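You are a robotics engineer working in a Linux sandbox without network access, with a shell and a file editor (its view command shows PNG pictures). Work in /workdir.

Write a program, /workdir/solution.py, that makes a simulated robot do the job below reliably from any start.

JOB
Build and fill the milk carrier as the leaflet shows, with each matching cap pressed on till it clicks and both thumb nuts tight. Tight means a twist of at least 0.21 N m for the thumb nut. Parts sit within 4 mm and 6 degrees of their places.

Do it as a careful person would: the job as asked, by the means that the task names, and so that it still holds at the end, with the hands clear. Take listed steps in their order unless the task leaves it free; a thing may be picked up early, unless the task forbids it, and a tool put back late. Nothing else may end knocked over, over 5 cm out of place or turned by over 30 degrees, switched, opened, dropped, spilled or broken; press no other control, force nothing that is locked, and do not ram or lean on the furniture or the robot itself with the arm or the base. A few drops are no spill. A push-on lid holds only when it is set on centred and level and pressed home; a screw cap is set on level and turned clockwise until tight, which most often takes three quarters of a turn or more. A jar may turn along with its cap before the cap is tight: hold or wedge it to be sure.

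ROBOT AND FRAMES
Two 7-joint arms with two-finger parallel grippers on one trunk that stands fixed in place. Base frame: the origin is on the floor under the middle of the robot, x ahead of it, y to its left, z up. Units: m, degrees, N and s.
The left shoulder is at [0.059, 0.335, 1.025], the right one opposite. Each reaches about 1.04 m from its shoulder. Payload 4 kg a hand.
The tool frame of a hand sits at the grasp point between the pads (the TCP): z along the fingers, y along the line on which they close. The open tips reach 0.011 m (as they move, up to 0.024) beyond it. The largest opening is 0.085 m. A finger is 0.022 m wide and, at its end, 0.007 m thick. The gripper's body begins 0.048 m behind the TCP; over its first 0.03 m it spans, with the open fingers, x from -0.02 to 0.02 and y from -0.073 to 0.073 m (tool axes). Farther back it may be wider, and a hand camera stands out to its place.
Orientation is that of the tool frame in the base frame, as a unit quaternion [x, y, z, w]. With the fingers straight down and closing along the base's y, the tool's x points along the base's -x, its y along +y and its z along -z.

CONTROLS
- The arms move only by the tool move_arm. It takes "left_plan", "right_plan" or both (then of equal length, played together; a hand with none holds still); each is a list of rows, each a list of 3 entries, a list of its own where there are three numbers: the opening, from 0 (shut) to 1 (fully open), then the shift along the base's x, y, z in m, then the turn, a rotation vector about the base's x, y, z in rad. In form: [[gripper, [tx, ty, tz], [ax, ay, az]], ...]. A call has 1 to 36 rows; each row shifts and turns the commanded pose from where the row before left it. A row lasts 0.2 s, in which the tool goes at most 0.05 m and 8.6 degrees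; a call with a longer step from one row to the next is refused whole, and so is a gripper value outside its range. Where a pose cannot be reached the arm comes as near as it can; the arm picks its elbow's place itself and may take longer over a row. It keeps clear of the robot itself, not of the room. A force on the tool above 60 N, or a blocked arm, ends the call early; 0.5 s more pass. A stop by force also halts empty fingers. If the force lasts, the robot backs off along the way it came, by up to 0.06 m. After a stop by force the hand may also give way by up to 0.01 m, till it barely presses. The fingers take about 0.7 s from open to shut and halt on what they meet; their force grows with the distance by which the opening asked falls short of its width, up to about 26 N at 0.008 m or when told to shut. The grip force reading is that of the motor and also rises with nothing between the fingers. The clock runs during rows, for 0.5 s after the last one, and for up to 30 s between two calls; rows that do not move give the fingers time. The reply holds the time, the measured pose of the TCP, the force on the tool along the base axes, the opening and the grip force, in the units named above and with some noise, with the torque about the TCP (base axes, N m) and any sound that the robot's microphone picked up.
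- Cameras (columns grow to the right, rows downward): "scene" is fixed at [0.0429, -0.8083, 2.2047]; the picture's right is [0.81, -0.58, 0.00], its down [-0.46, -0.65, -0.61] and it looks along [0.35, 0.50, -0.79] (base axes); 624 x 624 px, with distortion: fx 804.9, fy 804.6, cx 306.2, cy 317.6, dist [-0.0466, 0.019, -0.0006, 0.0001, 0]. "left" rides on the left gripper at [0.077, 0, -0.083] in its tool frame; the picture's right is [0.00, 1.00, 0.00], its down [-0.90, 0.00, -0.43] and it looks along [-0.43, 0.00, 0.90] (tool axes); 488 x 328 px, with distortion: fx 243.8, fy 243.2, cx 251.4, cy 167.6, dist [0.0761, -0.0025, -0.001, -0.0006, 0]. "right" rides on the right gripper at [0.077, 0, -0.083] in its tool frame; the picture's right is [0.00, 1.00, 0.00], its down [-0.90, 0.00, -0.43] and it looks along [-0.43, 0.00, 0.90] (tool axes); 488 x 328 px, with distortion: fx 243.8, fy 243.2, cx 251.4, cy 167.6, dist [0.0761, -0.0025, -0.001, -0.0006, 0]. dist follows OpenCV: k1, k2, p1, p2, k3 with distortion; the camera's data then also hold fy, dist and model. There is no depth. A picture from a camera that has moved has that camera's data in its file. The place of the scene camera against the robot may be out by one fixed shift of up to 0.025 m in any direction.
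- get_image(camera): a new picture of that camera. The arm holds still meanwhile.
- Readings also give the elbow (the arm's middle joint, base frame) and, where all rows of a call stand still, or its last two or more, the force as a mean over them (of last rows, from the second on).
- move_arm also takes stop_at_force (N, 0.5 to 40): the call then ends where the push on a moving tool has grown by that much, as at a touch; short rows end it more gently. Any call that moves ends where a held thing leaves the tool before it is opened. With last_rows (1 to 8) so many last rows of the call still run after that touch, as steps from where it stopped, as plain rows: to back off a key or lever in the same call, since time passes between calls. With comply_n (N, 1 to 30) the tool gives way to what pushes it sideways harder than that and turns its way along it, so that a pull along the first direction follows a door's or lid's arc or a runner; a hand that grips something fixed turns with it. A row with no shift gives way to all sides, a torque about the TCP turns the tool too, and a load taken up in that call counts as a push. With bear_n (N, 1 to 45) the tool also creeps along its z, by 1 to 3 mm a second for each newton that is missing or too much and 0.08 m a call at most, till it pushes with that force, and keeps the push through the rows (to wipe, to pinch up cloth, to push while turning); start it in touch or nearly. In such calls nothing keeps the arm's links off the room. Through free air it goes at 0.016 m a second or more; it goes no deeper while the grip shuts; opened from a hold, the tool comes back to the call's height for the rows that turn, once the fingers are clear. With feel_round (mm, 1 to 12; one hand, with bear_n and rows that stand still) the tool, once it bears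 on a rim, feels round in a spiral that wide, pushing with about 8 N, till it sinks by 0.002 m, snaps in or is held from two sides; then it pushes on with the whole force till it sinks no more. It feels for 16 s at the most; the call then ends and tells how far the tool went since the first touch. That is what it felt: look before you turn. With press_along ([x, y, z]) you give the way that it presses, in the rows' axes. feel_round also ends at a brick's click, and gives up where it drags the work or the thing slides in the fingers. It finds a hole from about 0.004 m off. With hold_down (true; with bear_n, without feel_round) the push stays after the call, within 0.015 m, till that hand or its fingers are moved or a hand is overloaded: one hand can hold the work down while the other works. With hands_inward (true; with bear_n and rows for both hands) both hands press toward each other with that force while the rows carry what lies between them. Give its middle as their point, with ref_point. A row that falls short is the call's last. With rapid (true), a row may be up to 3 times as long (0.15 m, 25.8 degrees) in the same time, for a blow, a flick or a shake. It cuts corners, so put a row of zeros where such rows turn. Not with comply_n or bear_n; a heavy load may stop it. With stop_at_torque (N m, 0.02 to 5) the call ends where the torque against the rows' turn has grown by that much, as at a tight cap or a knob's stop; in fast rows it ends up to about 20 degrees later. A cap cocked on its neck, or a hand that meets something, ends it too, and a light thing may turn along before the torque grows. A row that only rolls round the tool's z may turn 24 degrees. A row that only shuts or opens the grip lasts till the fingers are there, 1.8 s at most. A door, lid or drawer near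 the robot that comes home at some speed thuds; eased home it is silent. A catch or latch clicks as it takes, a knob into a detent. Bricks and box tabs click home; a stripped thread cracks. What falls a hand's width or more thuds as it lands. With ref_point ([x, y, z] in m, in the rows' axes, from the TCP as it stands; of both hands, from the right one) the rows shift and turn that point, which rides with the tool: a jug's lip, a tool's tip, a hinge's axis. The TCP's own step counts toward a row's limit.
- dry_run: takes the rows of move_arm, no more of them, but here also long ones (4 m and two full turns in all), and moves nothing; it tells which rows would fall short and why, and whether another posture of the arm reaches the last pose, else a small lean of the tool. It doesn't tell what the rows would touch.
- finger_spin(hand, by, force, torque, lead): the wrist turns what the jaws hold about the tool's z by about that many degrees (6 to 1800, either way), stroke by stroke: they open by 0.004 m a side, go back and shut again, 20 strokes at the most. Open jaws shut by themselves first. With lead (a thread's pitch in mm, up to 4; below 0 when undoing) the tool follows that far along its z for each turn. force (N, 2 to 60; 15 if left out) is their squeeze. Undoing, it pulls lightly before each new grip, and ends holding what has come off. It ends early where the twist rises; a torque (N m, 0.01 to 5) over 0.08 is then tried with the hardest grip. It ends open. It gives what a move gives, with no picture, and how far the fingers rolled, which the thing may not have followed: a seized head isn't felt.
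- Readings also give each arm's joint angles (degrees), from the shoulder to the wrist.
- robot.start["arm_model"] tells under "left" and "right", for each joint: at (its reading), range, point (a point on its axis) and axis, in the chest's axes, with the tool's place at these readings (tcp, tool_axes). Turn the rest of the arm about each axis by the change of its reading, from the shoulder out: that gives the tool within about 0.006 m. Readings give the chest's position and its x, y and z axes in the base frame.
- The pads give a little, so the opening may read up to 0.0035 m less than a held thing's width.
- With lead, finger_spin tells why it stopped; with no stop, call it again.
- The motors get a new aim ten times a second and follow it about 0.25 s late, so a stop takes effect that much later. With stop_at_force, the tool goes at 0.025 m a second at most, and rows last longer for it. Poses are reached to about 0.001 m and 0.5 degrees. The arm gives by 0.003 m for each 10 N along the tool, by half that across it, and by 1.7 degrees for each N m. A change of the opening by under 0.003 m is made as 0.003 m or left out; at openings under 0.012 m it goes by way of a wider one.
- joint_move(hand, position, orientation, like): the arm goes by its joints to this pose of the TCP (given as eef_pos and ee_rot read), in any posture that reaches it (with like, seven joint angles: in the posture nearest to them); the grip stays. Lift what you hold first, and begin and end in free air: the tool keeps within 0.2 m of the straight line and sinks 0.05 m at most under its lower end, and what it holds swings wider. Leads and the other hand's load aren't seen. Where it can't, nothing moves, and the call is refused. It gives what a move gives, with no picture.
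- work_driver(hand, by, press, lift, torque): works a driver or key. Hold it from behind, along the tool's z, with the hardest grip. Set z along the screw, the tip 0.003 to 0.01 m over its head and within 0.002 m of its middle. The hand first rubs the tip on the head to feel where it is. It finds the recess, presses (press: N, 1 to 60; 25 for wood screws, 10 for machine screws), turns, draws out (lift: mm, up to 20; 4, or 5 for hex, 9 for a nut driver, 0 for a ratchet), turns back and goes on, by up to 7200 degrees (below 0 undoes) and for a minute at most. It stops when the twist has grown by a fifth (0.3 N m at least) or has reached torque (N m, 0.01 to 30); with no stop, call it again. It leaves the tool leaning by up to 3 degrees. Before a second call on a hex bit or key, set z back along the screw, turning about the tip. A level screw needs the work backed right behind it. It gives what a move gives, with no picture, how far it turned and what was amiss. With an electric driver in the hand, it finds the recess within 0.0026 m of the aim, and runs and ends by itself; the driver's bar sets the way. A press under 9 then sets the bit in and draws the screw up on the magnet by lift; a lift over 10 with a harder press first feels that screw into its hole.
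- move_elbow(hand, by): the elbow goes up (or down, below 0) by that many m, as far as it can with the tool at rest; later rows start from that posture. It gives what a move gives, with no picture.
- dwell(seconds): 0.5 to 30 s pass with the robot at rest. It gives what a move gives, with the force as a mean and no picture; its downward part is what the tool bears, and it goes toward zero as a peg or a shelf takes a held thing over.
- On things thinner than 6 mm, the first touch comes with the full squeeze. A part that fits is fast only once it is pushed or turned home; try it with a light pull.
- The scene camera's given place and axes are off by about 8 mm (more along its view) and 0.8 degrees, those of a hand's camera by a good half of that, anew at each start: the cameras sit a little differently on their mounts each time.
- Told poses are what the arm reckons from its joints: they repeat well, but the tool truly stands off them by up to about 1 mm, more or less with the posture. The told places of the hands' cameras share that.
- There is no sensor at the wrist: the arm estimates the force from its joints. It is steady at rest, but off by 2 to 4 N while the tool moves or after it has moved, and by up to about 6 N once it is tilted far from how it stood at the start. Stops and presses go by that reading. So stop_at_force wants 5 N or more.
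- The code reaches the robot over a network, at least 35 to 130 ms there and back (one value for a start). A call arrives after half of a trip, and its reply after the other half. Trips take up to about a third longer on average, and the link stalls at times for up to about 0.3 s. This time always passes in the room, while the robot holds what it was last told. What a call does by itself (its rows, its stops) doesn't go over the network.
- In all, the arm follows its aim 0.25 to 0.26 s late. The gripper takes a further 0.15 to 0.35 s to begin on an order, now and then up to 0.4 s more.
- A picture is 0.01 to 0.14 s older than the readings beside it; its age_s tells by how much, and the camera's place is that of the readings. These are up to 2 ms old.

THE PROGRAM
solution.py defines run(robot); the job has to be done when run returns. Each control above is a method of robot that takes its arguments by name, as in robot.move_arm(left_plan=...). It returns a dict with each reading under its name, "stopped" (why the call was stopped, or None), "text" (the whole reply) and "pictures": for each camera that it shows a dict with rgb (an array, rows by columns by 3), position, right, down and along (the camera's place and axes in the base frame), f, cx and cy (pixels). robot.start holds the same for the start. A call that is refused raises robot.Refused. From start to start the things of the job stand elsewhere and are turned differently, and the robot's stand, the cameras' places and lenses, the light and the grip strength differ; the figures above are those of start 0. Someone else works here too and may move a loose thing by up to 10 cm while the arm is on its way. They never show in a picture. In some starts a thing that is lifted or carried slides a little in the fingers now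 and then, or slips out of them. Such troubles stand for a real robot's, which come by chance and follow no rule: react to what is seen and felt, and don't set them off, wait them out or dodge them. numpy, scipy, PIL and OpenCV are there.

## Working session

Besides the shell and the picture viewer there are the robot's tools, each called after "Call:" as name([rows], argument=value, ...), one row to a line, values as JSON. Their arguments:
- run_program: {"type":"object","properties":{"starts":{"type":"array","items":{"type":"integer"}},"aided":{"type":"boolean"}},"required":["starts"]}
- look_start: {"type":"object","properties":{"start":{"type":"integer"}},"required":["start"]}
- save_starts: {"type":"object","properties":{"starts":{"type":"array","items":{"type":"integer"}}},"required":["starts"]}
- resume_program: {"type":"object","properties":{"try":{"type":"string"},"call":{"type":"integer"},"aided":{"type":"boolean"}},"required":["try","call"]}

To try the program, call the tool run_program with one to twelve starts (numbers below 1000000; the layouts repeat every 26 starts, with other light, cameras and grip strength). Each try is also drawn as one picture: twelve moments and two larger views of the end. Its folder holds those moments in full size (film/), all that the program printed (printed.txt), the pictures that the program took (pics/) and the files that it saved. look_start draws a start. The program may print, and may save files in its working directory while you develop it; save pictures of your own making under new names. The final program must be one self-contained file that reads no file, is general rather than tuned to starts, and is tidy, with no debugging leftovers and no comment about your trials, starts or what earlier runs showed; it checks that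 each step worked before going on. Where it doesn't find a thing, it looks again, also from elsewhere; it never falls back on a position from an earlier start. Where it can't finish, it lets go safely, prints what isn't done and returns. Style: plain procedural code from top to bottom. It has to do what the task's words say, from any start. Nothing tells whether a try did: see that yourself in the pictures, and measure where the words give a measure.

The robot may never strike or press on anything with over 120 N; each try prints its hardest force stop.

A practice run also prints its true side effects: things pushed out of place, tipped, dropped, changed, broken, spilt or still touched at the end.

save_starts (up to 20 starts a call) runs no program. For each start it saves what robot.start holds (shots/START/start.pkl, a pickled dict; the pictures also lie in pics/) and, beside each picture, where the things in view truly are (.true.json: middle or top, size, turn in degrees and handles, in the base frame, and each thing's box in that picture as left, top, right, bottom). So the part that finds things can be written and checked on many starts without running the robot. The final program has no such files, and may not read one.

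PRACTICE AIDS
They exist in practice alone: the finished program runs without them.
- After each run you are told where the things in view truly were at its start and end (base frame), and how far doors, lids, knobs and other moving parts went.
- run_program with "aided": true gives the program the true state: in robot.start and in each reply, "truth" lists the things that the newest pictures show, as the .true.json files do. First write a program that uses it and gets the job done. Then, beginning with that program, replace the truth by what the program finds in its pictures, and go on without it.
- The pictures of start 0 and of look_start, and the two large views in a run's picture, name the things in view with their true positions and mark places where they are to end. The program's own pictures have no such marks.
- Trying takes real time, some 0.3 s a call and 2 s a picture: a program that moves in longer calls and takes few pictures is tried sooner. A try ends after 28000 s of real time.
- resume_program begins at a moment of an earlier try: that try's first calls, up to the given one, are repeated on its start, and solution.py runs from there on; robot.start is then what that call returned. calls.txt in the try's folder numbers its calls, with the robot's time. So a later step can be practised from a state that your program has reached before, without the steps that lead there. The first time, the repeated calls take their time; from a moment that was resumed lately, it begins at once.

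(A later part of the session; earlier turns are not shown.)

```bash
cd /workdir; cat src/b_models.py
```

```text
# ---------------------------------------------------------------- the things

# Each colour is a range of log(red / green), log(green / blue) and log brightness, against the table's grey.
COLOURS = {"grey": (-0.07, 0.07, -0.09, 0.09, -1.0, 0.55), "white": (-0.13, 0.12, -0.2, 0.15, 0.08, 9),
           "wood": (0.1, 0.36, 0.2, 0.5, -0.9, 9), "brown": (0.18, 0.45, 0.05, 0.3, -1.2, 0.3),
           "red": (0.42, 9, -0.15, 0.42, -1.6, 9), "green": (-9, -0.2, 0.12, 9, -1.2, 9),
           "olive": (-0.3, -0.03, 0.1, 0.5, -1.3, 0.5), "blue": (-9, -0.22, -9, -0.1, -1.2, 9),
           "yellow": (-0.1, 0.42, 0.55, 9, -0.6, 9), "cream": (-0.15, 0.3, 0.25, 9, 0.35, 9),
           "brass": (0, 0.5, 0.62, 9, -1.4, 9), "dark": (-9, 9, -9, 9, -9, -0.35), "dull": (-0.1, 0.1, -0.12, 0.16, -1.2, 0.6)}


def colours(*names):
    return sum(2 ** list(COLOURS).index(name) for name in names)


def circle(radius, x=0.0, y=0.0, count=24):
    angles = np.arange(count) * 2 * np.pi / count
    return np.column_stack([x + radius * np.cos(angles), y + radius * np.sin(angles)])


def oblong(half_x, half_y, x=0.0, y=0.0, corner=0.0):
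    cut = [(half_x, half_y - corner), (half_x - corner, half_y)] if corner else [(half_x, half_y)]
    half = np.array(cut + [(-a, b) for a, b in cut[::-1]])
    return np.vstack([half, -half]) + [x, y]


def prism(outline, low, high, upright=False, ends=(0, 1), sides=True, spacing=0.004, shortest=0.0):
    """Points on the edges of a prism over a counter-clockwise outline; an upright one lies in the x-z plane.

    Each row holds the point, the edge's direction, the normals of its two faces and their widths.
    """
    outline = np.column_stack([outline, np.zeros(len(outline))])
    steps = np.roll(outline, -1, 0) - outline
    lengths, up = np.linalg.norm(steps, axis=1), np.array([0, 0, 1.0])
    normals = np.cross(unit(steps), up)
    lines = []
    for i, start in enumerate(outline):
        if lengths[i] > shortest:
            lines += [(start + up * (low, high)[end], steps[i], up * (2 * end - 1), normals[i],
                       np.ptp(outline @ normals[i]), high - low) for end in ends]
        if sides:
            lines.append((start + up * low, up * (high - low), normals[i - 1], normals[i], lengths[i - 1], lengths[i]))
    rows = []
    for start, step, first, second, *widths in lines:
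        count = max(1, int(np.linalg.norm(step) / spacing))
        rows += [[*(start + step * (k + 0.5) / count), *unit(step), *first, *second, *widths] for k in range(count)]
    rows = np.array(rows)
    if upright:
        rows[:, :12] = (rows[:, :12].reshape(-1, 4, 3)[:, :, [0, 2, 1]] * [1, -1, 1]).reshape(-1, 12)
    return rows


def ring(radius, height, count=12):
    return prism(circle(radius, count=count), height - 0.005, height, ends=(1,), sides=False)


def probes(*groups):
    """Points with the colours expected there, from (colours, points in plan, height).

    Colours below zero are ones that must not be there. Each group counts alike. The first point is the key one.
    On round things, x points to the camera.
    """
    return np.array([[x, y, z, tint, 1 / len(plan) / len(groups)] for tint, plan, z in groups for x, y in plan])


def kind(boxes, edges, samples=None, height=TABLE, symmetry=0):
    """`height` is that of its frame on the table, `symmetry` the turn after which it looks the same, 0 for round things."""
    edges = np.vstack(edges)
    return {"boxes": np.array(boxes), "edges": edges, "probes": samples, "height": height, "symmetry": symmetry,
            "radius": np.linalg.norm(edges[:, :2], axis=1).max()}


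def cross_edges(places, y0, y1, z, count):
    """Short edges across a board at these places on each side of its middle, closely sampled so that they weigh against its long ones."""
    return np.array([[s * x, y, z, 0, 1, 0, 0, 0, 1, 0, 0, -1, 1, 1]
                     for x in places for s in (-1, 1) for y in np.linspace(y0 + 0.0015, y1 - 0.0015, count)])


def board(length, thickness, height, slots=(), top=()):
    """A plain board, with slots given as (left, right, mouth, end) and with the places of the short edges across its top."""
    edges = [prism(oblong(length / 2, thickness / 2), 0, height), cross_edges([length / 2, *top], -thickness / 2, thickness / 2, height, 9)]
    for left, right, mouth, end in slots:
        slot = prism(oblong((right - left) / 2, abs(end - mouth) / 2, (left + right) / 2, (mouth + end) / 2)[::-1], -thickness / 2, thickness / 2, True, sides=False, spacing=0.002)
        edges[0] = edges[0][(np.abs(edges[0][:, 2] - mouth) > 1e-4) | (edges[0][:, 0] < left) | (edges[0][:, 0] > right)]
        edges.append(slot[np.abs(slot[:, 2] - mouth) > 0.003])
    return kind([box(-length / 2, length / 2, -thickness / 2, thickness / 2, 0, height)], edges, symmetry=np.pi)


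def end_board():
    boxes = [box(-0.083, 0.083, -0.005, 0.005, 0, 0.079), box(-0.0242, 0.0242, -0.005, 0.005, 0.079, 0.16)]
    half = [(0.083, 0), (0.083, 0.079), (0.0242, 0.166)]
    edges = [prism(half + [(-x, z) for x, z in half[::-1]], -0.005, 0.005, True)]
    edges[0] = edges[0][(edges[0][:, 2] < 0.162) | (np.abs(edges[0][:, 0]) > 0.011)]
    for s in (-1, 1):
        boxes += [beam([s * 0.0623, 0, 0.065], [s * 0.0038, 0, 0.152], [0, 0.005, 0, 0.025]),
                  box(s * 0.01, s * 0.0242, -0.005, 0.005, 0.16, 0.166), box(s * 0.0285, s * 0.0515, -0.005, 0.005, -0.012, 0),
                  box(s * 0.0075, s * 0.063, 0.005, 0.011, 0, 0.071), box(s * 0.075, s * 0.083, 0.005, 0.011, 0, 0.071)]
        edges.append(prism(oblong(0.0277, 0.003, s * 0.0353, 0.008), 0, 0.071, ends=(1,), sides=False, shortest=0.01))
    edges += [cross_edges([x], -0.005, 0.005, z, 7) for x, z in ((0.01, 0.1603), (0.0101, 0.1633), (0.0242, 0.165), (0.083, 0.0783))]
    edges += [cross_edges([0.0831], -0.005, 0.011, 0.0005, 9), cross_edges([0.008, 0.063, 0.0757, 0.0815], 0.006, 0.011, 0.071, 4)]
    return kind(boxes, edges, height=TABLE + 0.012, symmetry=2 * np.pi)


def bore(radius, low, high, count=8):
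    """The rims of a round hole, as far as they can be seen from its two ends."""
    return prism(circle(radius, count=count)[::-1], low, high, sides=False)


def disc(radius, tint, boxes, edges):
    return kind(boxes, edges, probes((tint, circle(0.65 * radius, count=8), 0.016), (colours("dull"), circle(radius + 0.016, count=12), 0.007)))


def patch(places, heights, depth):
    return list(itertools.product(places, (-depth, depth), heights))


def pad_strips():
    """The light strips on the sides of the shut pads, with x toward the wrist and z toward the camera."""
    edges = np.vstack([prism(oblong(0.017, 0.0025, -0.0037, s * 0.00323), 0, 0.011, ends=(1,), sides=False, spacing=0.0015) for s in (-1, 1)])
    edges[:, 9:] = 0, 0, -1, 1, 1
    return kind([box(-0.024, 0.01, -0.005, 0.005, 0, 0.001)], [edges], symmetry=np.pi)


GREY, WHITE, WOOD, BLUE, OLIVE = map(colours, ("grey", "white", "wood", "blue", "olive"))
PAINT = colours("red", "green")
MORTISES = [(x, y) for x in (-0.04, 0.04) for y in (-0.091, 0.091)]
ROD, ROD_TOP = 0.108, 0.193
SHEET, PADS = frame(tilt=(0, 30 * DEG)), frame(tilt=(0, 90 * DEG))
KINDS = {
    "floor": kind([box(-0.088, 0.088, -0.124, 0.124, -0.016, 0)]
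                  + [box(-0.003, 0.003, y - 0.003, y + 0.003, 0, ROD_TOP) for y in (-ROD, ROD)],
                  [prism(oblong(0.088, 0.124, corner=0.01), -0.016, 0, ends=(1,), sides=False, shortest=0.02, spacing=0.005)]
                  + [prism(oblong(0.0125, 0.0056, *at)[::-1], -0.016, 0, ends=(1,), sides=False) for at in MORTISES],
                  probes((WOOD, np.vstack([[0, 0], oblong(0.078, 0.114, corner=0.05), oblong(0.078, 0.114)]), 0),
                         (-WOOD, oblong(0.1, 0.136, corner=0.05), -0.008), (colours("dark"), MORTISES, 0)),
                  TABLE + 0.016, np.pi),
    "rack": kind([box(-0.1, 0.1, -0.089, 0.182, 0, 0.018)],
                 [prism(oblong(0.1, 0.1355, y=0.0465), 0, 0.018, ends=(1,), sides=False, spacing=0.006)],
                 probes((colours("wood", "brown"), [(0, 0)] + [(x, y) for x in (-0.02, 0.02) for y in (0.11, 0.158)], 0.06),
                        (OLIVE, [(x, y) for x in (0, -0.07, 0.07) for y in (0.036, 0.07)], 0.07),
                        (WOOD, [(x, y) for x in (-0.092, 0.092) for y in (-0.08, -0.04, 0.02, 0.06)], 0.02),
                        (GREY, [(x, y) for x in (-0.118, 0.118) for y in (-0.07, 0, 0.06)] + [(-0.06, -0.1), (0.06, -0.1)], 0.01)),
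                 symmetry=2 * np.pi),
    "table": kind([box(-0.4, 0.8, 0, 0.2, 0, 1.0), box(0, 0.8, -1.2, 0, -0.05, -0.001)],
                  [prism([(0, 0), (0, -0.8), (0.001, -0.001), (0.5, 0)], -0.001, 0, ends=(1,), sides=False, spacing=0.012)],
                  probes((GREY, [(0.025, -0.025), (0.15, -0.025), (0.3, -0.025), (0.45, -0.025)], 0),
                         (GREY, [(0.015, -0.1 * k) for k in range(1, 9)], 0),
                         (-GREY, [(0.1 * k, 0.012) for k in range(5)], 0),
                         (-GREY, [(-0.015, -0.1 * k) for k in range(1, 9)], 0)), symmetry=2 * np.pi),
    "leaflet": kind([SHEET @ box(0, 0.004, -0.21, 0.21, 0, 0.3)],
                    [prism([(0, 0.21), (0, -0.21), (0.001, -0.21), (0.001, 0.21)], 0, 0.001, ends=(1,), sides=False, shortest=0.1, spacing=0.008)],
                    probes((WHITE, [(0.007, 0.05 * k) for k in (0, -4, -3, -2, -1, 1, 2, 3, 4)], 0.012),
                           (GREY, [(-0.012, 0.05 * k) for k in range(-4, 5)], 0),
                           (WHITE, [(0.03, -0.203), (0.03, 0.203)], 0.052), (GREY, [(0.02, -0.225), (0.02, 0.225)], 0.035)),
                    symmetry=2 * np.pi),
    "pads": pad_strips(),
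    "end board": end_board(),
    "long divider": board(0.171, 0.012, 0.06, [(x - 0.0035, x + 0.0035, 0.06, 0.03) for x in (-0.018, 0.018)], (0.013, 0.023)),
    "side board": board(0.171, 0.008, 0.07),
    "short divider": board(0.128, 0.006, 0.06, [(-0.0065, 0.0065, 0, 0.03)]),
    "block": kind([box(-0.026, 0.026, -0.0115, 0.0115, 0, 0.098), box(-0.006, 0.006, -0.006, 0.006, 0.098, 0.104)],
                  [prism(circle(0.004, count=16) + np.repeat(oblong(0.0228, 0.0087), 4, 0), 0.001, 0.099, ends=()),
                   prism(oblong(0.0267, 0.0126, corner=0.003), 0.001, 0.099, sides=False, spacing=0.002, shortest=0.01), ring(0.0085, 0.104, 20)],
                  probes((BLUE, np.vstack([[0, 0], oblong(0.02, 0.007)]), 0.04), (BLUE, oblong(0.02, 0.007), 0.099), (WHITE, [(0, 0)], 0.104),
                         (-BLUE, oblong(0.036, 0.022, corner=0.015), 0.11)), symmetry=np.pi),
    "bottle": kind(cylinder(0.027, 0, 0.1) + cylinder(0.022, 0.1, 0.116) + cylinder(0.0165, 0.116, 0.14),
                   [ring(0.0166, 0.1396, 36), prism(circle(0.0271), 0.043, 0.084, spacing=0.006), prism(circle(0.0268), 0.001, 0.04, ends=(0,), sides=False)],
                   probes((PAINT, [(0.026, 0), (0.023, -0.013), (0.023, 0.013)], 0.052), (PAINT, [(0.026, 0), (0.017, -0.019), (0.017, 0.019)], 0.075),
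                          (-PAINT, [(0.027, 0)], 0.015), (-PAINT, [(0.025, 0), (0, -0.034), (0, 0.034)], 0.1),
                          (WHITE | GREY, circle(0.012, count=6), 0.14), (WHITE, circle(0.012, count=6), 0.14))),
    "cap": disc(0.02, PAINT, cylinder(0.02, 0, 0.016), [prism(circle(0.02), 0, 0.016), bore(0.0175, 0, 0.014, 24)[::2]]),
    "nut": disc(0.014, colours("yellow", "cream"), cylinder(0.014, 0.006, 0.016) + cylinder(0.007, 0, 0.006),
                [prism(circle(0.014), 0.006, 0.016), prism(circle(0.007, count=16), 0, 0.006, ends=(0,)), bore(0.0035, 0, 0.016)]),
    "bar": kind([box(-0.12, 0.12, -0.0085, 0.0085, 0, 0.016)],
                [prism(oblong(0.12, 0.0085), 0, 0.016)] + [bore(0.004, 0, 0.016, 16) + np.eye(14)[0] * x for x in (-ROD, ROD)],
                probes((colours("brown"), [(0.023 * k, 0) for k in (0, -5, -4, -3, -2, -1, 1, 2, 3, 4, 5)], 0.014),
                       (colours("dull"), [(x, y) for x in (-0.09, 0, 0.09) for y in (-0.022, 0.022)], 0.008),
                       (colours("dull"), [(-0.132, 0), (0.132, 0)], 0.008)), symmetry=np.pi),
}
# For each part, colours (below zero: ones that must not show) and points at its skin that have them. The lettering tells which way up a side board is.
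DYES = {"end board": [(-GREY, patch((-0.06, 0, 0.06), (0.01, 0.04, 0.08), 0.005) + patch((0,), (0.115, 0.15), 0.005))],
        "long divider": [(-GREY, patch((-0.08, -0.04, 0, 0.04, 0.08), (0.005, 0.055), 0.005))],
        "side board": [(OLIVE, patch((-0.08, -0.04, 0, 0.04, 0.08), (0.005, 0.065), 0.003)), (-OLIVE, patch(np.arange(-5.5, 6) / 100, (0.029,), 0.004))],
        "short divider": [(-GREY, patch((-0.058, -0.02, 0.02, 0.058), (0.005, 0.055), 0.002))],
        "bar": [(-GREY, patch(np.linspace(-0.115, 0.115, 9), (0.003, 0.013), 0.005))],
        "block": [(BLUE, patch((-0.022, 0.022), (0.004, 0.035, 0.065, 0.096), 0.009)), (-BLUE, patch((-0.004, 0.004), (0.102,), 0.004))],
        "bottle": [(PAINT, [(x, y, z) for x, y in circle(0.026, count=12) for z in (0.048, 0.079)])],
        "cap": [(PAINT, [(x, y, z) for x, y in circle(0.017, count=8) for z in (0.003, 0.013)])],
        "nut": [(colours("yellow", "cream", "brass"), [(x, y, z) for x, y in circle(0.0115, count=8) for z in (0.008, 0.014)])]}
# The boards in the rack: name, kind and the place of each one's foot.
RACK = [("short divider 1", "short divider", -0.068, 0.005), ("short divider 2", "short divider", -0.036, 0.005),
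        ("long divider", "long divider", 0.0, 0.005), ("side board 1", "side board", 0.036, 0.005),
        ("side board 2", "side board", 0.07, 0.005), ("end board 1", "end board", 0.11, 0.018), ("end board 2", "end board", 0.158, 0.018)]
PLAIN = ("long divider", "side board", "short divider", "bar")
LOOSE = {"block": 2, "bottle": 4, "bar": 1, "cap": 4, "nut": 2}


def add_thing(name, of_kind, where, on=None):
    THINGS[name] = {"kind": of_kind, "at": where, "on": on, "doubts": 0}


def named(of_kind):
    return sorted(name for name, thing in THINGS.items() if thing["kind"] == of_kind)


def members(name):
    """A thing and the parts that it carries, as the rack and the floor do."""
    return [name] + [part for part, thing in THINGS.items() if thing["on"] == name]


def loose_things():
    held = [hand["holds"] for hand in HANDS.values()]
    return [name for name, thing in THINGS.items() if thing["kind"] in LOOSE and not thing["on"] and name not in held]


def is_astray(name):
    """Whether a part is neither in the rack or the carrier nor upright on the table."""
    where = THINGS[name]["at"]
    return not THINGS[name]["on"] and (where[2, 2] < 0.998 or where[2, 3] > model_of(name)["height"] + 0.003)


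def set_frame(name, where):
    shift = where @ np.linalg.inv(THINGS[name]["at"])
    for part in members(name):
        THINGS[part]["at"] = shift @ THINGS[part]["at"]


def model_of(name):
    return KINDS[THINGS[name]["kind"]]


def boxes_of(names):
    return np.concatenate([NOTHING] + [THINGS[name]["at"] @ model_of(name)["boxes"] for name in names])


def boxes_but(*names):
    return boxes_of([name for name in THINGS if name not in names])
```

```bash
cd /workdir; cat src/d_plan.py
```

```text
# ---------------------------------------------------------------- planning

# A way to hold a thing: its width between the pads, the room left on each side of it, the height of the finger tips on it,
# the places along it, the hand's leans and its turns against the thing, how far it is lifted straight up,
# the frame on the thing in which all this is measured, and how awkward the hold is.
Hold = namedtuple("Hold", "width spare height places leans turns lift face cost", defaults=((0,), range(-40, 46, 5), (0,), 0.012, np.eye(4), 0.0))
HOLDS = {"end board": [Hold(0.01, 0.005, 0.133, (-0.034, -0.029, 0.029, 0.034), range(-30, 31, 3), (0, 180), 0.024)],
         "long divider": [Hold(0.012, 0.004, 0.037, (-0.045, -0.012, -0.006, 0, 0.006, 0.012, 0.045), range(-30, 31, 3), lift=0.022)],
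         "side board": [Hold(0.008, 0.004, 0.04, np.arange(-0.04, 0.041, 0.01), lift=0.022)],
         "short divider": [Hold(0.006, 0.003, 0.03, (-0.03, -0.024, 0.024, 0.03), lift=0.022)],
         "block": [Hold(0.026, 0.006, 0.074), Hold(0.053, 0.005, 0.078, turns=(90,))],
         "bottle": [Hold(0.033, 0.007, 0.121)],
         "cap": [Hold(0.04, 0.007, 0.002)],
         "nut": [Hold(0.028, 0.007, 0.002)],
         "bar": [Hold(0.017, 0.004, 0.002, np.arange(-0.06, 0.061, 0.02))],
         "floor": [Hold(0.006, 0.01, ROD_TOP - 0.022, turns=(0, 30, -30))]}
# The parts by which a thing that has fallen over can be pinched, and along which of its axes.
PINCHES = {of_kind: [(KINDS[of_kind]["boxes"][0], axis) for axis in "yz"] for of_kind in PLAIN}
PINCHES.update({"end board": [(box(-0.04, 0.04, -0.005, 0.005, 0.079, 0.16), "y"), (box(-0.083, 0.083, -0.005, 0.011, 0, 0.071), "y"),
                              (box(-0.063, 0.063, 0.005, 0.011, 0, 0.071), "z")]
                + [(box(x - 0.0115, x + 0.0115, -0.005, 0.005, -0.026, 0), "x") for x in (-0.04, 0.04)],
                "block": [(box(-0.0265, 0.0265, -0.013, 0.013, 0, 0.098), axis) for axis in "yx"],
                "bottle": [(box(-0.009, 0.009, -0.027, 0.027, 0.02, 0.09), "y")],
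                "cap": [(box(-0.009, 0.009, -0.02, 0.02, 0, 0.016), "y"), (box(-0.02, 0.02, -0.009, 0.009, 0, 0.016), "z")],
                "nut": [(box(-0.009, 0.009, -0.014, 0.014, 0.006, 0.016), "y"), (box(-0.014, 0.014, -0.007, 0.007, 0, 0.016), "z")]})
CRUISE, HOVER, RAKE, MARGIN = TABLE + 0.16, 0.04, 0.07, 0.024


def obstacles(side):
    """The boxes of the things that a hand doesn't hold, and of the other hand."""
    idle = HANDS[other(side)]
    return np.concatenate([boxes_but(HANDS[side]["holds"]), frame_of(idle["aim"]) @ hand_boxes(idle["opening"])])


def outline_of(side):
    """The boxes of a hand and of what it holds, in its tool frame."""
    hand = HANDS[side]
    if not hand["holds"]:
        return hand_boxes(hand["opening"])
    return np.concatenate([hand_boxes(hand["hold"].width), hand["grip"] @ model_of(hand["holds"])["boxes"]])


def room(poses, outline, fixed, far=0.03):
    poses = np.atleast_2d(poses)
    return np.concatenate([[]] + [gaps(frames_of(poses[first:first + 200])[:, None] @ outline, fixed, far) for first in range(0, len(poses), 200)])


def lowest(poses, outline):
    return lowest_of(frames_of(poses)[:, None] @ outline)


def within_reach(side, pose, margin=0.012):
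    """The pose, leaned and shifted sideways as little as it takes to bring it well within reach."""
    steps = np.diag([0.01, 0.01, 0, 0, 2 * DEG, 2 * DEG])
    for _ in range(60):
        trials = pose + np.vstack([np.zeros(6), steps, -steps])
        best = np.argmax(np.minimum(limits(side, trials) - margin, 0).sum(0))
        if best == 0:
            break
        pose = trials[best]
    return pose


def strain(side, path, outline, fixed):
    """By how much a path leaves the arm's reach or comes nearer to things than its ends make it."""
    poses = np.vstack([path[0], between(path, 0.012, 4 * DEG)])
    free, inside = room(poses, outline, fixed, 0.02), reach(side, poses)
    way = gone(poses * [1, 1, 1, 0.3, 0.3, 0.3])
    needed = np.minimum(np.minimum(free[0] + 0.04 * way, free[-1] + 0.04 * (way[-1] - way)), 0.02) - 0.002
    return np.maximum(needed - free, 0) + np.maximum(min(inside[0], inside[-1], 0) - 0.001 - inside, 0)


def route(side, goal):
    """The corners of a way to the goal: up above the loose things, across and down again."""
    start, outline, fixed = HANDS[side]["aim"], outline_of(side), obstacles(side)
    corners = np.array([start, (start + goal) / 2, goal])
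    if np.linalg.norm((goal - start)[:2]) < 0.04 or lowest(corners, outline).min() > CRUISE:
        if not strain(side, [start, goal], outline, fixed).any():
            return [goal]
    best, least = None, np.inf
    for height in CRUISE + np.array([0, 0.045, 0.075, 0.11, 0.15]):
        via = corners
        for _ in range(2):
            via = np.array([within_reach(side, pose + UP * max(0, height - low)) for pose, low in zip(via, lowest(via, outline))])
        cost = strain(side, [start, *via, goal], outline, fixed).sum()
        if cost < least:
            best, least = via, cost
        if cost == 0:
            break
    for _ in range(400):
        if least == 0:
            break
        via = best + DICE.normal(size=(3, 6)) * [0.02, 0.02, 0.02, 0.15, 0.06, 0.06] * DICE.choice([0, 0, 0.3, 1, 2.5], (3, 1))
        cost = strain(side, [start, *via, goal], outline, fixed).sum() + np.maximum(CRUISE - 0.005 - lowest(via[1], outline)[0], 0)
        if cost < least:
            best, least = via, cost
    if strain(side, [start, *best, goal], outline, fixed).max() > 0.004:
        raise Blocked("no clear way for the " + side + " hand")
    return [*best, goal]


def lowered(poses, outline, fixed, needed):
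    """The poses at the least heights at which they have the room needed, and how far that is above their heights over the bare table."""
    poses = poses + UP * (TABLE + needed - lowest(poses, outline))[:, None]
    blocked, rise = np.flatnonzero(room(poses, outline, fixed) < needed), np.zeros(len(poses))
    rise[blocked] = 0.32
    for step in 0.32 / 2 ** np.arange(1, 7):
        rise[blocked] -= step * (room(poses[blocked] + UP * (rise[blocked, None] - step), outline, fixed) >= needed[blocked])
    return poses + UP * rise[:, None], rise


def hazard(places, rise):
    """How badly a thing would fare if it slipped there: worse from high up, worse on top of others, worst near the table's edge."""
    inside = placed(np.linalg.inv(THINGS["table"]["at"]), places)[:, 0]
    return 1 + 4 * (rise > 0) + rise / 0.04 + (np.maximum(0.11 - inside, 0) / 0.022) ** 2


def cheapest(places, costs, first, last):
    """The numbers of the nodes on the cheapest way through a grid with these places and costs per length; None if there is none."""
    number = np.arange(costs.size).reshape(costs.shape)
    pairs = [(number[1:], number[:-1]), (number[:, 1:], number[:, :-1]), (number[1:, 1:], number[:-1, :-1]), (number[1:, :-1], number[:-1, 1:])]
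    a, b = (np.concatenate([pair[k].ravel() for pair in pairs]) for k in (0, 1))
    weights = np.linalg.norm(places[a] - places[b], axis=1) * (costs.flat[a] + costs.flat[b])
    before = dijkstra(csr_matrix((weights + 1e-9, (a, b)), (costs.size,) * 2), False, last, True)[1]
    nodes = [first]
    while nodes[-1] not in (last, -9999):
        nodes.append(before[nodes[-1]])
    return nodes if nodes[-1] == last else None


def low_route(side, goal):
    """Poses that lead a loaded hand to the goal as low as is clear, and where it can over the open table; None if there are none."""
    start, outline, fixed = HANDS[side]["aim"], outline_of(side), obstacles(side)
    across = np.array([*unit(np.cross(UP[:3], (goal - start)[:3])), 0, 0, 0])
    grid = np.vstack([start, between([start, goal], 0.02, 6 * DEG)])[:, None] + np.arange(-12, 13)[:, None] * 0.02 * across
    poses, ends = grid.reshape(-1, 6), np.array([start, goal])
    away = np.linalg.norm((poses[:, None] - ends) * [1, 1, 0, 0.1, 0.1, 0.1], axis=2)
    poses, rise = lowered(poses, outline, fixed, np.minimum((room(ends, outline, fixed) - 0.001 + 0.3 * away).min(1), MARGIN))
    costs = hazard((frames_of(poses) @ HANDS[side]["grip"])[:, :3, 3], rise) + np.maximum(0.01 - reach(side, poses), 0) * 1000
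    nodes = cheapest(poses[:, :3], np.where(rise < 0.32, costs, np.inf).reshape(grid.shape[:2]), 12, len(poses) - 13)
    if nodes is None:
        return None
    path = np.vstack([start, poses[nodes], goal])
    path[2:-2, :2] = (path[1:-3, :2] + 2 * path[2:-2, :2] + path[3:-1, :2]) / 4
    way = gone(path * [1, 1, 0, 1, 1, 1])
    path[1:-1, 2] = (path[:, 2] - 5 * np.maximum(np.abs(way[1:-1, None] - way) - 0.015, 0)).max(1)
    path[2:-2] = [pose if reach(side, pose)[0] > 0.002 else within_reach(side, pose, 0.003) for pose in path[2:-2]]
    return path if strain(side, path, outline, fixed).max() < 0.006 else None


def tips_at(where, lean, opening):
    """The tool frame with the finger tips at this frame's origin, pointing down and leaning toward its x."""
    return where @ frame(tilt=(0, -lean)) @ DOWN @ frame(z=-tip_of(opening))


def grips_of(hold, leans=None):
    """Tool frames in the thing's own frame, and how awkward each is."""
    frames, costs = [], []
    for turn, place, lean in itertools.product(hold.turns, hold.places, np.array(hold.leans if leans is None else leans) * DEG):
        tips = hold.height + (0.011 if hold.height < 0.01 else 0.004) * abs(np.sin(lean))
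        frames.append(tips_at(hold.face @ frame(place, 0, tips, turn * DEG), lean, hold.width))
        costs.append(0.006 * abs(lean - 5 * DEG) + 0.04 * abs(place) + 0.003 * (turn == 90) + hold.cost)
    return np.array(frames), np.array(costs) + DICE.normal(size=len(costs)) * 0.001 * min(STATE["misses"], 3)


def odd_holds(of_kind):
    """Holds from all sides and at several depths on the parts by which a thing can be pinched."""
    holds, leans, heart = [], np.arange(-45, 46, 15), KINDS[of_kind]["boxes"][:, :3, 3].mean(0)
    for (part, axis), quarter in itertools.product(PINCHES[of_kind], range(4)):
        face = {"x": frame(yaw=90 * DEG), "y": frame(), "z": frame(tilt=(90 * DEG, 0))}[axis] @ frame(tilt=(0, quarter * 90 * DEG))
        long, half, high = np.abs(face[:3, :3].T @ part[:3, :3]).sum(1)
        face[:3, 3] = part[:3, 3] - high * face[:3, 2]
        depths = [depth for depth in (0.024, 0.012, 2 * high - 0.002, 2 * high - 0.0035) if depth <= min(0.024, 2 * high + 0.007)]
        places = np.linspace(0.006 - long, long - 0.006, 2 * int(np.ceil(long / 0.022)) + 1) if long > 0.016 else [0]
        for depth, place, turn in itertools.product(depths, places, (0, 180)):
            cost = 0.002 + 0.04 * np.linalg.norm(part[:3, 3] - heart) + 0.00003 / min(depth, 2 * high)
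            hold = Hold(2 * half, min(0.004, WIDEST / 2 - half), 2 * high - depth, [place], leans[np.abs(leans) < (20 if depth < 0.011 else 50)], [turn], 0.02, face, cost)
            clear = gaps(grips_of(hold)[0][:, None] @ hand_boxes(hold.width + 0.004), KINDS[of_kind]["boxes"]) > 0.0012
            holds += [hold._replace(leans=hold.leans[clear])] * int(clear.any())
    return holds


def turns_of(of_kind):
    """The turns about the upright after which a thing looks the same."""
    step = KINDS[of_kind]["symmetry"] or 15 * DEG
    return np.array([frame(yaw=yaw) for yaw in np.arange(0, 2 * np.pi - 0.01, step)])


def backed(where, distance):
    """Tool frames drawn back along their fingers."""
    return where @ frame(z=-distance)


def rate(side, hold, paths, release, fixed):
    """How well a hand can follow each path of tool frames with the thing, and open and draw back at its frame number `release`."""
    width, spare = hold[:2]
    shape = paths.shape[:-3]
    paths = paths.reshape(-1, *paths.shape[-3:])
    frames = np.concatenate([paths, paths[:, [release]], backed(paths[:, [release]], 0.02), backed(paths[:, [release]], HOVER)], 1)
    poses = poses_of(side, frames).reshape(len(paths), -1, 6)
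    inside = reach(side, poses.reshape(-1, 6)).reshape(len(paths), -1).min(1) - (np.ptp(poses[..., 3], axis=1) > np.pi)
    merit, good = np.full(len(paths), -np.inf), np.flatnonzero(inside > 0)
    if len(good):
        free = np.minimum(room(poses[good, :-3].reshape(-1, 6), hand_boxes(width), fixed, 0.01).reshape(len(good), -1).min(1),
                          room(poses[good, -3:].reshape(-1, 6), hand_boxes(width + 2 * spare), fixed, 0.01).reshape(len(good), -1).min(1))
        roll = np.abs(poses[good, 0, 3] - azimuth(side, poses[good, 0]))
        merit[good] = np.where(free > 0.0015, np.minimum(free, 0.007) + 0.25 * np.minimum(inside[good], 0.02) - 0.0006 * roll, -np.inf)
    return merit.reshape(shape)


def plan(of_kind, where, ways, fixed, leans=None, holds=None):
    """The best hand and grip to take a thing and lead it along one of the ways (lists of its frames); None if there is none."""
    same, best = turns_of(of_kind), None
    ways = np.concatenate([np.array(way) @ same[:, None] for way in ways])
    for side, hold in itertools.product(STATE["sides"], holds or HOLDS[of_kind]):
        grips, costs = grips_of(hold, leans)
        starts = np.array([where, frame(z=hold.lift) @ where]) @ same[:, None]
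        taking = rate(side, hold, starts @ grips[:, None, None], 0, fixed)
        useful = np.flatnonzero(np.isfinite(taking.max(1)))
        if len(useful):
            giving = rate(side, hold, ways @ grips[useful, None, None], -1, fixed)
            merit = taking[useful].max(1) + giving.max(1) - costs[useful]
            i = np.argmax(merit)
            if merit[i] > (best["merit"] if best else -np.inf):
                turn = same[np.argmax(taking[useful[i]])]
                best = {"merit": merit[i], "side": side, "hold": hold, "grip": turn @ grips[useful[i]],
                        "way": ways[np.argmax(giving[i])] @ np.linalg.inv(turn)}
    return best


def grasps(of_kind, where, fixed, holds, sides):
    """The grips by which these hands can take a thing there or leave it there, best first; with no place given, all of them."""
    found = []
    for side, hold in itertools.product(sides, holds):
        grips, costs = grips_of(hold)
        grips = turns_of(of_kind)[:, None] @ grips
        ease = np.zeros(grips.shape[:2]) if where is None else rate(side, hold, np.array([where, frame(z=hold.lift) @ where]) @ grips[:, :, None], 0, fixed)
        found += [{"merit": ease[i, j] - costs[j], "side": side, "hold": hold, "grip": grips[i, j]} for i, j in np.argwhere(np.isfinite(ease))]
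    return sorted(found, key=lambda grasp: -grasp["merit"])


def swept_by(grasp):
    """The boxes that a hand fills as it comes wide open to a thing in the other hand, shuts on it and leaves it, in the thing's frame."""
    shut, wide = hand_boxes(grasp["hold"].width), hand_boxes(opened_for(grasp["hold"]))
    return grasp["grip"] @ np.concatenate([shut, wide, frame(z=-HOVER / 2) @ wide, frame(z=-HOVER) @ wide])


def opened_for(hold):
    return min(hold.width + 0.02, WIDEST)


def meeting_costs(frames, giver, taker, start):
    """How awkward and how hazardous it is to pass a thing at each of the frames; infinite where the arms can't."""
    wrists = {grasp["side"]: backed(frames @ grasp["grip"], WRIST)[:, :3, 3] for grasp in (giver, taker)}
    good = ((wrists["left"] - wrists["right"])[:, 1] > 0.28) & (np.minimum(*wrists.values()) > [0.25, -9, TABLE + 0.06]).all(1)
    costs = hazard(frames[:, :3, 3], 2 * (frames[:, 2, 3] - TABLE))
    for grasp, first, weight in ((giver, pose_of(giver["side"], start @ giver["grip"]), 10), (taker, parking(taker["side"]), 3)):
        poses, drawn = (poses_of(grasp["side"], backed(frames @ grasp["grip"], distance)) for distance in (0, HOVER))
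        inside = np.minimum(reach(grasp["side"], poses), reach(grasp["side"], drawn))
        good &= inside > 0.025
        costs += weight * np.linalg.norm((poses - first) * [1, 1, 1, 0.15, 0.15, 0.15], axis=1) - 60 * np.minimum(inside, 0.06)
    return np.where(good, costs, np.inf)


def meeting_place(giver, taker, start, fixed):
    """A frame for a thing, low over the table and not far from its start, at which both hands can hold it; None if there is none."""
    frames = random_frames(DICE.uniform([0.4, -0.5, TABLE + 0.05], [0.85, 0.5, TABLE + 0.32], (40000, 3)))
    boxes = np.concatenate([swept_by(giver), swept_by(taker)])
    for spread in (0.03, 0.02, 0.02, 0.01, 0):
        costs = meeting_costs(frames, giver, taker, start)
        clear = (where for where in frames[np.argsort(costs)[:min(np.isfinite(costs).sum(), 400)]] if gaps((where @ boxes)[None], fixed)[0] > 0.025)
        best = list(itertools.islice(clear, 6))
        if not best or not spread:
            return best[0] if best else None
        frames = np.array(best + [moved(where, DICE.normal(size=6) * spread * np.repeat([1, 5], 3)) for where in best * 50])


def plan_passes(giver, start, stages, fixed):
    """Grips, one from each stage, by which a held thing is passed from hand to hand, each with the frame at which the hands meet; None if there are none."""
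    if not stages:
        return []
    takers = [taker for taker in stages[0] if taker["side"] != giver["side"]]
    takers = [takers[i] for i in sorted(DICE.permutation(len(takers))[:600])]
    takers = (taker for taker in takers if gaps(swept_by(taker)[None], swept_by(giver), 0.003)[0] > 0.0025)
    for taker in itertools.islice(takers, 0, 12, 4):
        meeting = meeting_place(giver, taker, start, fixed)
        rest = None if meeting is None else plan_passes(taker, meeting, stages[1:], fixed)
        if rest is not None:
            return [dict(taker, meeting=meeting), *rest]
    return None


def plan_seating(of_kind, where, seats, floor, fixed):
    """A plan that brings a part to one of the seats. A nut needs an upright hand, to be turned."""
    ways = [floor @ np.array(way) for seat in seats for way in ways_to(of_kind, seat)]
    return plan(of_kind, where, ways, fixed, (0,) if of_kind == "nut" else None)


def ways_to(of_kind, seat):
    """The ways by which a part goes to its seat, as frames on the carrier's floor."""
    if of_kind == "end board":
        return [[seat @ frame(0, 0.02, 0.055), seat @ frame(z=0.028), seat]]
    if of_kind in ("long divider", "side board"):
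        inward = frame(-0.45 * seat[0, 3], 0, 0.1)
        return [[inward @ seat @ frame(yaw=yaw), seat @ frame(z=0.094), seat] for yaw in (-28 * DEG, 28 * DEG)]
    return [[seat @ frame(z={"cap": 0.055, "bar": 0.05, "nut": 0.028}.get(of_kind, 0.094)), seat]]


BOTTLE_SEATS = [(x, y, "red" if x * y > 0 else "green") for x in (-0.0355, 0.0355) for y in (0.0505, -0.0505)]
SEATS = {"end board": [frame(0, -0.091), frame(0, 0.091, yaw=np.pi)],
         "long divider": [frame(yaw=90 * DEG)],
         "side board": [frame(x, yaw=90 * DEG) for x in (0.069, -0.069)],
         "short divider": [frame(0, y) for y in (-0.018, 0.018)],
         "block": [frame(x) for x in (0.0355, -0.0355)],
         "bottle": [frame(x, y) for x, y, _ in BOTTLE_SEATS],
         "cap": [frame(x, y, 0.128) for x, y, _ in BOTTLE_SEATS],
         "bar": [frame(z=0.16, yaw=90 * DEG)],
         "nut": [frame(0, y, 0.1815) for y in (-ROD, ROD)]}
```

```bash
cd /workdir; cat src/e_look.py
```

```text
# ---------------------------------------------------------------- going places and looking

def is_held(side):
    return -0.005 < reading(side, "opening") - HANDS[side]["hold"].width < 0.008 and reading(side, "opening") > 0.002


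def check_held(side):
    name = HANDS[side]["holds"]
    if name and not is_held(side):
        HANDS[side]["holds"] = None
        raise Dropped(name, side)


def comfort(side, angles):
    """How far each posture keeps the elbow from the wall, the joints from their ends and from lining up, and the elbow from lying far over."""
    _, points, axes = linkage(side, angles)
    sizes, over = np.abs(angles), np.abs(np.arcsin(axes[:, 3, 2])) / DEG
    margins = np.column_stack([[158, 120, 158, 180, 158, 114, 160] - sizes, sizes[:, 1] - 5, sizes[:, 5] - 8 - 0.8 * over, 46 - over])
    return np.minimum(-placed(np.linalg.inv(STATE["wall"]), points[:, 3])[:, 1] - 0.11, 0.2 * DEG * margins.min(1))


def swing_elbow(side, postures):
    """Go through the postures with the tool at rest. Returns whether the arm did."""
    robot, where = STATE["robot"], frame_of(HANDS[side]["aim"])
    pose = {"position": where[:3, 3].tolist(), "orientation": Rotation.from_matrix(where[:3, :3]).as_quat().tolist()}
    try:
        return not any(take_reply(robot.joint_move(hand=side, like=like, **pose))["stopped"] for like in postures.tolist())
    except robot.Refused:
        return False


def mind_elbow(side, path):
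    """Swing the elbow round if the path would else lead the arm into an awkward posture. Returns how many steps the arm can then go."""
    swings = [np.tile(reading(side, "joint angles"), (2, 1))]
    for _ in range(12):
        swings.append(stepped(side, swings[-1], tool(side), np.array([-10, 10]) * DEG))
    postures = [np.concatenate(swings)]
    for goal in frames_of(path[:60]):
        postures.append(stepped(side, postures[-1], goal))
    ease = np.minimum(comfort(side, np.concatenate(postures)), 0.03).reshape(len(postures), -1, 2)
    worst, barred = np.minimum.accumulate(ease[1:]), np.minimum.accumulate(ease[0]) < min(ease[0, 0, 0], 0) - 0.002
    merit = np.average(worst, 0, 0.93 ** np.arange(len(worst))) - 0.0005 * np.arange(13)[:, None] - barred
    far, way = np.unravel_index(np.argmax(merit), merit.shape) if worst[-1, 0, 0] < 0 else (0, 0)
    if not swing_elbow(side, np.array(swings)[1:far + 1, way]):
        far = 0
        if worst[0, 0, 0] < min(ease[0, 0, 0], -0.035):
            raise Blocked(f"no room for the {side} elbow")
    return int(np.clip(np.sum(worst[:, far, way] > min(ease[0, far, way], 0) - 0.006), 1, 12 if worst[-1, far, way] < 0.03 else 36))


def follow(side, path):
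    """Go along the path, stretch by stretch. Returns why the arm was stopped, or None."""
    stopped = None
    while len(path) and not stopped:
        count = mind_elbow(side, path)
        check_held(side)
        stopped, path = play({side: np.vstack([HANDS[side]["aim"], path[:count]])}), path[count:]
    check_held(side)
    return stopped


def path_to(side, goal):
    """The steps to a pose: brisk ones for an empty hand, short ones for a loaded hand, so that a thing that slips isn't flung."""
    hand = HANDS[side]
    if not hand["holds"]:
        return between([hand["aim"], *np.repeat(route(side, goal), 2, axis=0)])
    corners = low_route(side, goal) if gone([hand["aim"], goal] * (1 - UP))[-1] > 0.04 else None
    return evenly(np.array([hand["aim"], *route(side, goal)]) if corners is None else corners, 0.016)


def go(side, goal, opening=None):
    """Travel to a pose through free air."""
    if opening is not None:
        HANDS[side]["opening"] = opening
    for _ in range(3):
        stopped = follow(side, path_to(side, goal))
        if not stopped:
            if not HANDS[side]["holds"]:
                HANDS[side]["aim"] = goal + 0.3 * (pose_of(side, tool(side), goal[3]) - goal)
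            return
        move(side, within_reach(side, HANDS[side]["aim"] + 0.02 * UP), step=0.01)
    raise Trouble(f"the {side} arm was held up: {stopped}")


def choose_parking(table):
    """Let the arms wait well apart, the left one as near the wall as is safe."""
    spare = -placed(np.linalg.inv(table), HANDS["left"]["shoulder"])[1] - 0.21
    HANDS["left"]["heading"] = yaw_of(table) + np.clip(spare / 0.41, -12 * DEG, 20 * DEG)
    HANDS["right"]["heading"] = yaw_of(table) - 20 * DEG


def park(side):
    if np.abs(HANDS[side]["aim"] - parking(side)).max() > 0.02:
        go(side, parking(side))


def travel(side, goal, opening=None):
    park(other(side))
    go(side, goal, opening)


def viewpoint(side, target, distance, heading, roll, lean, above):
    """The pose nearest to the wanted one from which a hand's camera has the target so far above its middle, and how far off it is."""
    options = np.array(list(itertools.product(np.arange(0, 0.2, 0.025), np.array([0, -30, 30, -60, 60]) * DEG,
                                              np.array([0, -45, 45, -90, 90]) * DEG, np.arange(-30, 41, 5) * DEG)))
    frames = frames_at(Rotation.from_euler("ZYZ", [heading, -lean, roll] + options[:, [1, 3, 2]] * [1, -1, 1])) @ DOWN
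    eyes = target - (distance + options[:, :1]) * (frames[:, :3, :3] @ CAMERA_AXES @ [0, -np.sin(above), np.cos(above)])
    frames[:, :3, 3] = eyes - frames[:, :3, :3] @ CAMERA_AT
    poses, costs = poses_of(side, frames), np.abs(options) @ [6, 1, 1, 1.5]
    outline, fixed = outline_of(side), boxes_but(HANDS[side]["holds"])
    good = (reach(side, poses) > 0.004) & (lowest(poses, outline) > STATE["ceiling"])
    for i in sorted(np.flatnonzero(good), key=costs.__getitem__)[:300]:
        if room(poses[i], outline, fixed)[0] > 0.025:
            return poses[i], costs[i]
    return None, np.inf


def watch(target, distance, heading=None, roll=0.0, lean=26 * DEG, sides=None, above=0.0):
    """A list with a view of the target from the hand that does it best; empty if none can."""
    options = []
    for side in sides or STATE["sides"]:
        pose, cost = viewpoint(side, target, distance, azimuth(side, target) if heading is None else heading, roll, lean, above)
        options.append((cost + np.linalg.norm(target - HANDS[side]["shoulder"]), side, pose))
    _, side, pose = min(options, key=lambda option: option[0])
    if pose is None:
        return []
    try:
        travel(side, pose, None if HANDS[side]["holds"] else 0.0)
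    except Blocked:
        return []
    return [snap(side)]


def look_around(target, distance):
    """Views of the target from five sides, clear of the fingers."""
    side = by_distance(target, STATE["sides"])[0]
    return [view for heading, lean in np.array([(0, 14), (90, -17), (0, 43), (-90, -17), (0, -15)]) * DEG
            for view in watch(target, distance, azimuth(side, target) + heading, lean=lean, above=12 * DEG)]


def look_over_table(roll):
    return [view for y, x in itertools.product((-0.12, -0.4, -0.7, -0.95), (0.12, 0.35))
            for view in watch(placed(THINGS["table"]["at"], [x, y, 0]), 0.4, roll=roll)]


def by_distance(point, sides=SIDES):
    return sorted(sides, key=lambda side: np.linalg.norm(point[:3] - HANDS[side]["shoulder"]))


def learn_grey(views):
    for side in {view["camera"] for view in views}:
        STATE[side + " grey"] = table_grey([view for view in views if view["camera"] == side])
    for view in views:
        view.pop("colours", None)


def scene_middle():
    """The frame on the table at which the scene camera is aimed, with x away from the robot."""
    scene = STATE["robot"].start["pictures"]["scene"]
    position, along = np.array(scene["position"]), np.array(scene["along"])
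    middle = position + along * (TABLE - position[2]) / along[2]
    return frame(*middle, np.arctan2(middle[1], middle[0]))


def floor_merit(view, where):
    """How well the edges of the carrier's floor fit near a frame, and that place. The camera's mount isn't known yet, so the height is left free."""
    add_thing("floor", "floor", where)
    align("floor", [view], 0.012)
    where = THINGS["floor"]["at"]
    share = align("floor", [view], 0.012, np.insert(on_table("floor"), 2, UP, 0))[0]
    del THINGS["floor"]
    return share, where


def find_floor():
    """Look where the scene camera is aimed, and then around there, until the carrier's floor shows beyond doubt."""
    ahead, views, most, best = scene_middle(), [], 1.3, None
    for x, y, roll in ((0, 0, 0), (-0.05, 0, 60), (0, 0, -60), (-0.08, -0.15, 0), (-0.08, 0.1, 0), (0.1, 0, 0), (0, -0.3, 0)):
        target = placed(ahead, [x, y, 0])
        for view in watch(target, 0.45, roll=roll * DEG, sides=by_distance(target)[:1], above=12 * DEG):
            views.append(view)
            for where, score in itertools.islice(candidates("floor", [view], target, 0.4, 0.01), 6):
                share, where = floor_merit(view, where)
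                if score + share > most:
                    most, best = score + share, where
        if most > 1.65:
            break
    if best is None:
        raise Trouble("the carrier's floor was not found")
    add_thing("floor", "floor", best @ frame(yaw=np.pi * (np.cos(yaw_of(best) - yaw_of(ahead)) < 0)))
    return views


def find_fixed(of_kind, views, middle, radius, **options):
    """Find a large thing, with more views of where it should be if these don't show it."""
    for distance, roll in ((0.45, 0), (0.5, 40 * DEG), (0.5, -40 * DEG), (None, None)):
        found = search(of_kind, 1, views, middle, radius, span=0.012, least=0.85, **options)
        if found:
            return add_thing(of_kind, of_kind, found[0])
        views += watch(middle, distance, roll=roll) if distance else []
    raise Trouble(f"the {of_kind} was not found")


def find_loose(views):
    """Add the loose things that are still missing and that the views show. Returns whether all are known."""
    middle = placed(THINGS["table"]["at"], [0.25, -0.55, 0])
    for of_kind, count in LOOSE.items():
        missing = [name for name in (f"{of_kind} {k + 1}" for k in range(count)) if name not in THINGS]
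        for name, where in zip(missing, search(of_kind, len(missing), views, middle, 0.62, least=1.35) if missing else []):
            add_thing(name, of_kind, where)
            if of_kind in ("bottle", "cap"):
                paint = THINGS[name]["paint"] = paint_of(name, views)
                if not paint or sum(THINGS[each]["paint"] == paint for each in named(of_kind)) > 2:
                    del THINGS[name]
    return sum(thing["kind"] in LOOSE for thing in THINGS.values()) == sum(LOOSE.values())


def complete(views):
    """Look over the table from more sides until all the loose things are known."""
    for roll in (50 * DEG, -50 * DEG, None):
        if find_loose(views):
            return
        views += look_over_table(roll) if roll else []
    raise Trouble("some of the parts were not found")


def survey():
    """Find the floor, the rack and the furniture, and learn how the hands' cameras sit. Until it is seen, the wall is taken to be near."""
    THINGS.clear()
    STATE.update(ceiling=TABLE + 0.25, sides=SIDES, wall=frame(*HANDS["left"]["shoulder"], yaw_of(scene_middle())) @ frame(y=0.15))
    for side in SIDES:
        HANDS[side]["mount"] = np.zeros(6)
        move(side, np.array([*HANDS[side]["aim"][:2], 1.04, *HANDS[side]["aim"][3:]]), parking(side), opening=0.0)
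    views = find_floor()
    middle = THINGS["floor"]["at"][:3, 3]
    add_thing("table", "table", frame(*middle[:2], TABLE, yaw_of(STATE["wall"])) @ frame(-0.2, 0.5))
    STATE["sides"] = [side for side in SIDES if np.linalg.norm(middle - HANDS[side]["shoulder"]) < 0.92] or by_distance(middle)[:1]
    for side, (roll, lean) in itertools.product(STATE["sides"], ((-80, 15), (0, 26), (80, 15))):
        views += watch(middle, 0.36, roll=roll * DEG, lean=lean * DEG, sides=[side])
    views = [view for view in views if view["camera"] in STATE["sides"]]
    learn_grey(views)
    calibrate(views)
    if align("floor", views, 0.003)[0] < 0.65:
        raise Trouble("the views of the carrier's floor don't agree")
    find_fixed("rack", views, middle, 0.45, step=0.008)
    for name, of_kind, y, z in RACK:
        add_thing(name, of_kind, THINGS["rack"]["at"] @ frame(0, y, z), "rack")
    away = THINGS["rack"]["at"][:3, 3] - middle
    ahead = frame(*middle[:2], TABLE, np.arctan2(-away[0], away[1]))
    for y in (0.12, 0.36):
        views += watch(placed(ahead, [-0.1, y, 0]), 0.45, yaw_of(ahead))
    find_fixed("table", views, placed(ahead, [-0.22, 0.58, 0]), 0.25, step=0.012, yaws=yaw_of(ahead) + np.arange(-24, 25, 1.5) * DEG)
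    table = STATE["wall"] = THINGS["table"]["at"]
    choose_parking(table)
    for x, y, lean in ((0.14, -0.12, 26), (0.3, -0.15, 35), (0.3, -0.5, 35), (0.1, -0.6, 26), (0.3, -0.85, 35), (0.1, -0.9, 26)):
        views += watch(placed(table, [x, y, 0]), 0.45, yaw_of(table), lean=lean * DEG)
    learn_grey(views)
    find_fixed("leaflet", views, placed(ahead, [0.22, 0, 0]), 0.25, step=0.008, yaws=yaw_of(table) + np.arange(-30, 31, 2) * DEG)
    if align("rack", views, 0.003)[0] < 0.6 and not search_edges("rack", views, 0.05, 5 * DEG):
        raise Trouble("the boards were not found in the rack")
    STATE.update(ceiling=CRUISE, survey=views)
    complete(views)


def has_left(name, views):
    """Whether the views show neither a loose thing's colour nor its edges at its place."""
    model, where = model_of(name), THINGS[name]["at"]
    hits, shown = probe(views, [cover_map(view, movables([name])) for view in views], model["probes"][model["probes"][:, 3] == model["probes"][0, 3]],
                        np.array([[*where[:3, 3], yaw_of(where)]]), not model["symmetry"])
    return np.mean(shown > 0) > 0.75 and hits.sum() < 0.3 * shown.sum() and not locate(name, views, (0.004,))


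def search_colours(name, views, radius):
    """Look for a loose thing on the table around its last place. Returns whether it was found."""
    thing = THINGS.pop(name)
    for where in search(thing["kind"], 2, views, thing["at"][:3, 3], radius, least=1.35):
        THINGS[name] = dict(thing, at=where)
        if "paint" not in thing or paint_of(name, views) == thing["paint"]:
            return True
    THINGS[name] = thing
    return False


def look_for(name, middle, radius):
    """Look at a place from all sides for a part that may lie any way, and at what it may have pushed. Returns whether it is there."""
    of_kind = THINGS[name]["kind"]
    STATE["ceiling"] = CRUISE + 0.06 * (of_kind == "end board")
    views = look_around(middle, 0.24 if of_kind in ("cap", "nut") else 0.3)
    STATE["ceiling"] = CRUISE
    if len(views) < 2 or not examine(name, views, middle, radius):
        return False
    for each in neighbours(name, 0.02):
        locate(THINGS[each]["on"] or each, views)
    return True


def neighbours(name, distance):
    """The parts near a thing that are not yet in the carrier."""
    return [each for each, thing in THINGS.items() if each != name and thing["kind"] in SEATS and thing["on"] != "floor"
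            and gaps(boxes_of([name])[None], boxes_of([each]), distance)[0] < distance]


def middle_of(name):
    return (THINGS[name]["at"] @ heart_of(name))[:3, 3]


def places_to_look(name):
    """Where a lost part may be, and how far around: below its last place, then wherever its colour shows on the table."""
    below, views = (middle_of(name) + [*middle_of(name)[:2], TABLE]) / 2, []
    yield below, 0.16
    for roll in (0, 60 * DEG):
        views += look_over_table(roll)
        for place in coloured_patches(name, views, below):
            yield place, 0.1


def find_fallen(name):
    """Find a part however it lies. If it is off the middle of the views, it is looked at once more."""
    THINGS[name]["doubts"] += 1
    for middle, radius in places_to_look(name):
        if look_for(name, middle, radius) and (np.linalg.norm(middle_of(name) - middle) < 0.07 or look_for(name, middle_of(name), 0.08)):
            return
    raise Trouble(f"the {THINGS[name]['kind']} was not found again")


def find_again(name):
    """Look for a thing that isn't where it was. A loose one that stood upright has most likely been moved a little."""
    middle, views, thing = np.array([*THINGS[name]["at"][:2, 3], TABLE]), [], THINGS[name]
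    if name in ("floor", "rack"):
        for rolls, radius, turn in (((0,), 0.03, 15), ((60, -60), 0.12, 35)):
            views = [view for roll in rolls for view in watch(middle, 0.42, roll=roll * DEG)]
            if search_edges(name, views, radius, turn * DEG):
                return
        raise Trouble(f"the {name} was not found again")
    for roll in (0, 60) if thing["kind"] in LOOSE and not thing["doubts"] and not is_astray(name) else ():
        views += watch(middle, 0.31, roll=roll * DEG)
        if search_colours(name, views, 0.15):
            THINGS[name]["doubts"] = 1
            return
    find_fallen(name)


def refresh(views):
    """Find the loose things again that the views show to have left their places. Returns whether there were any."""
    before = {name: THINGS[name]["at"] for name in loose_things()}
    gone = [name for name in before if has_left(name, views)]
    for name in gone:
        find_again(name)
    return any(np.linalg.norm((THINGS[name]["at"] - before[name])[:3, 3]) > 0.005 for name in gone)


def locate(name, views, spans=(0.003, 0.012)):
    """Take a thing's exact place from the views. Returns whether they show it there."""
    before = THINGS[name]["at"]
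    for span in spans:
        if align(name, views, span)[0] > 0.5:
            return True
        set_frame(name, before)
    return False
```

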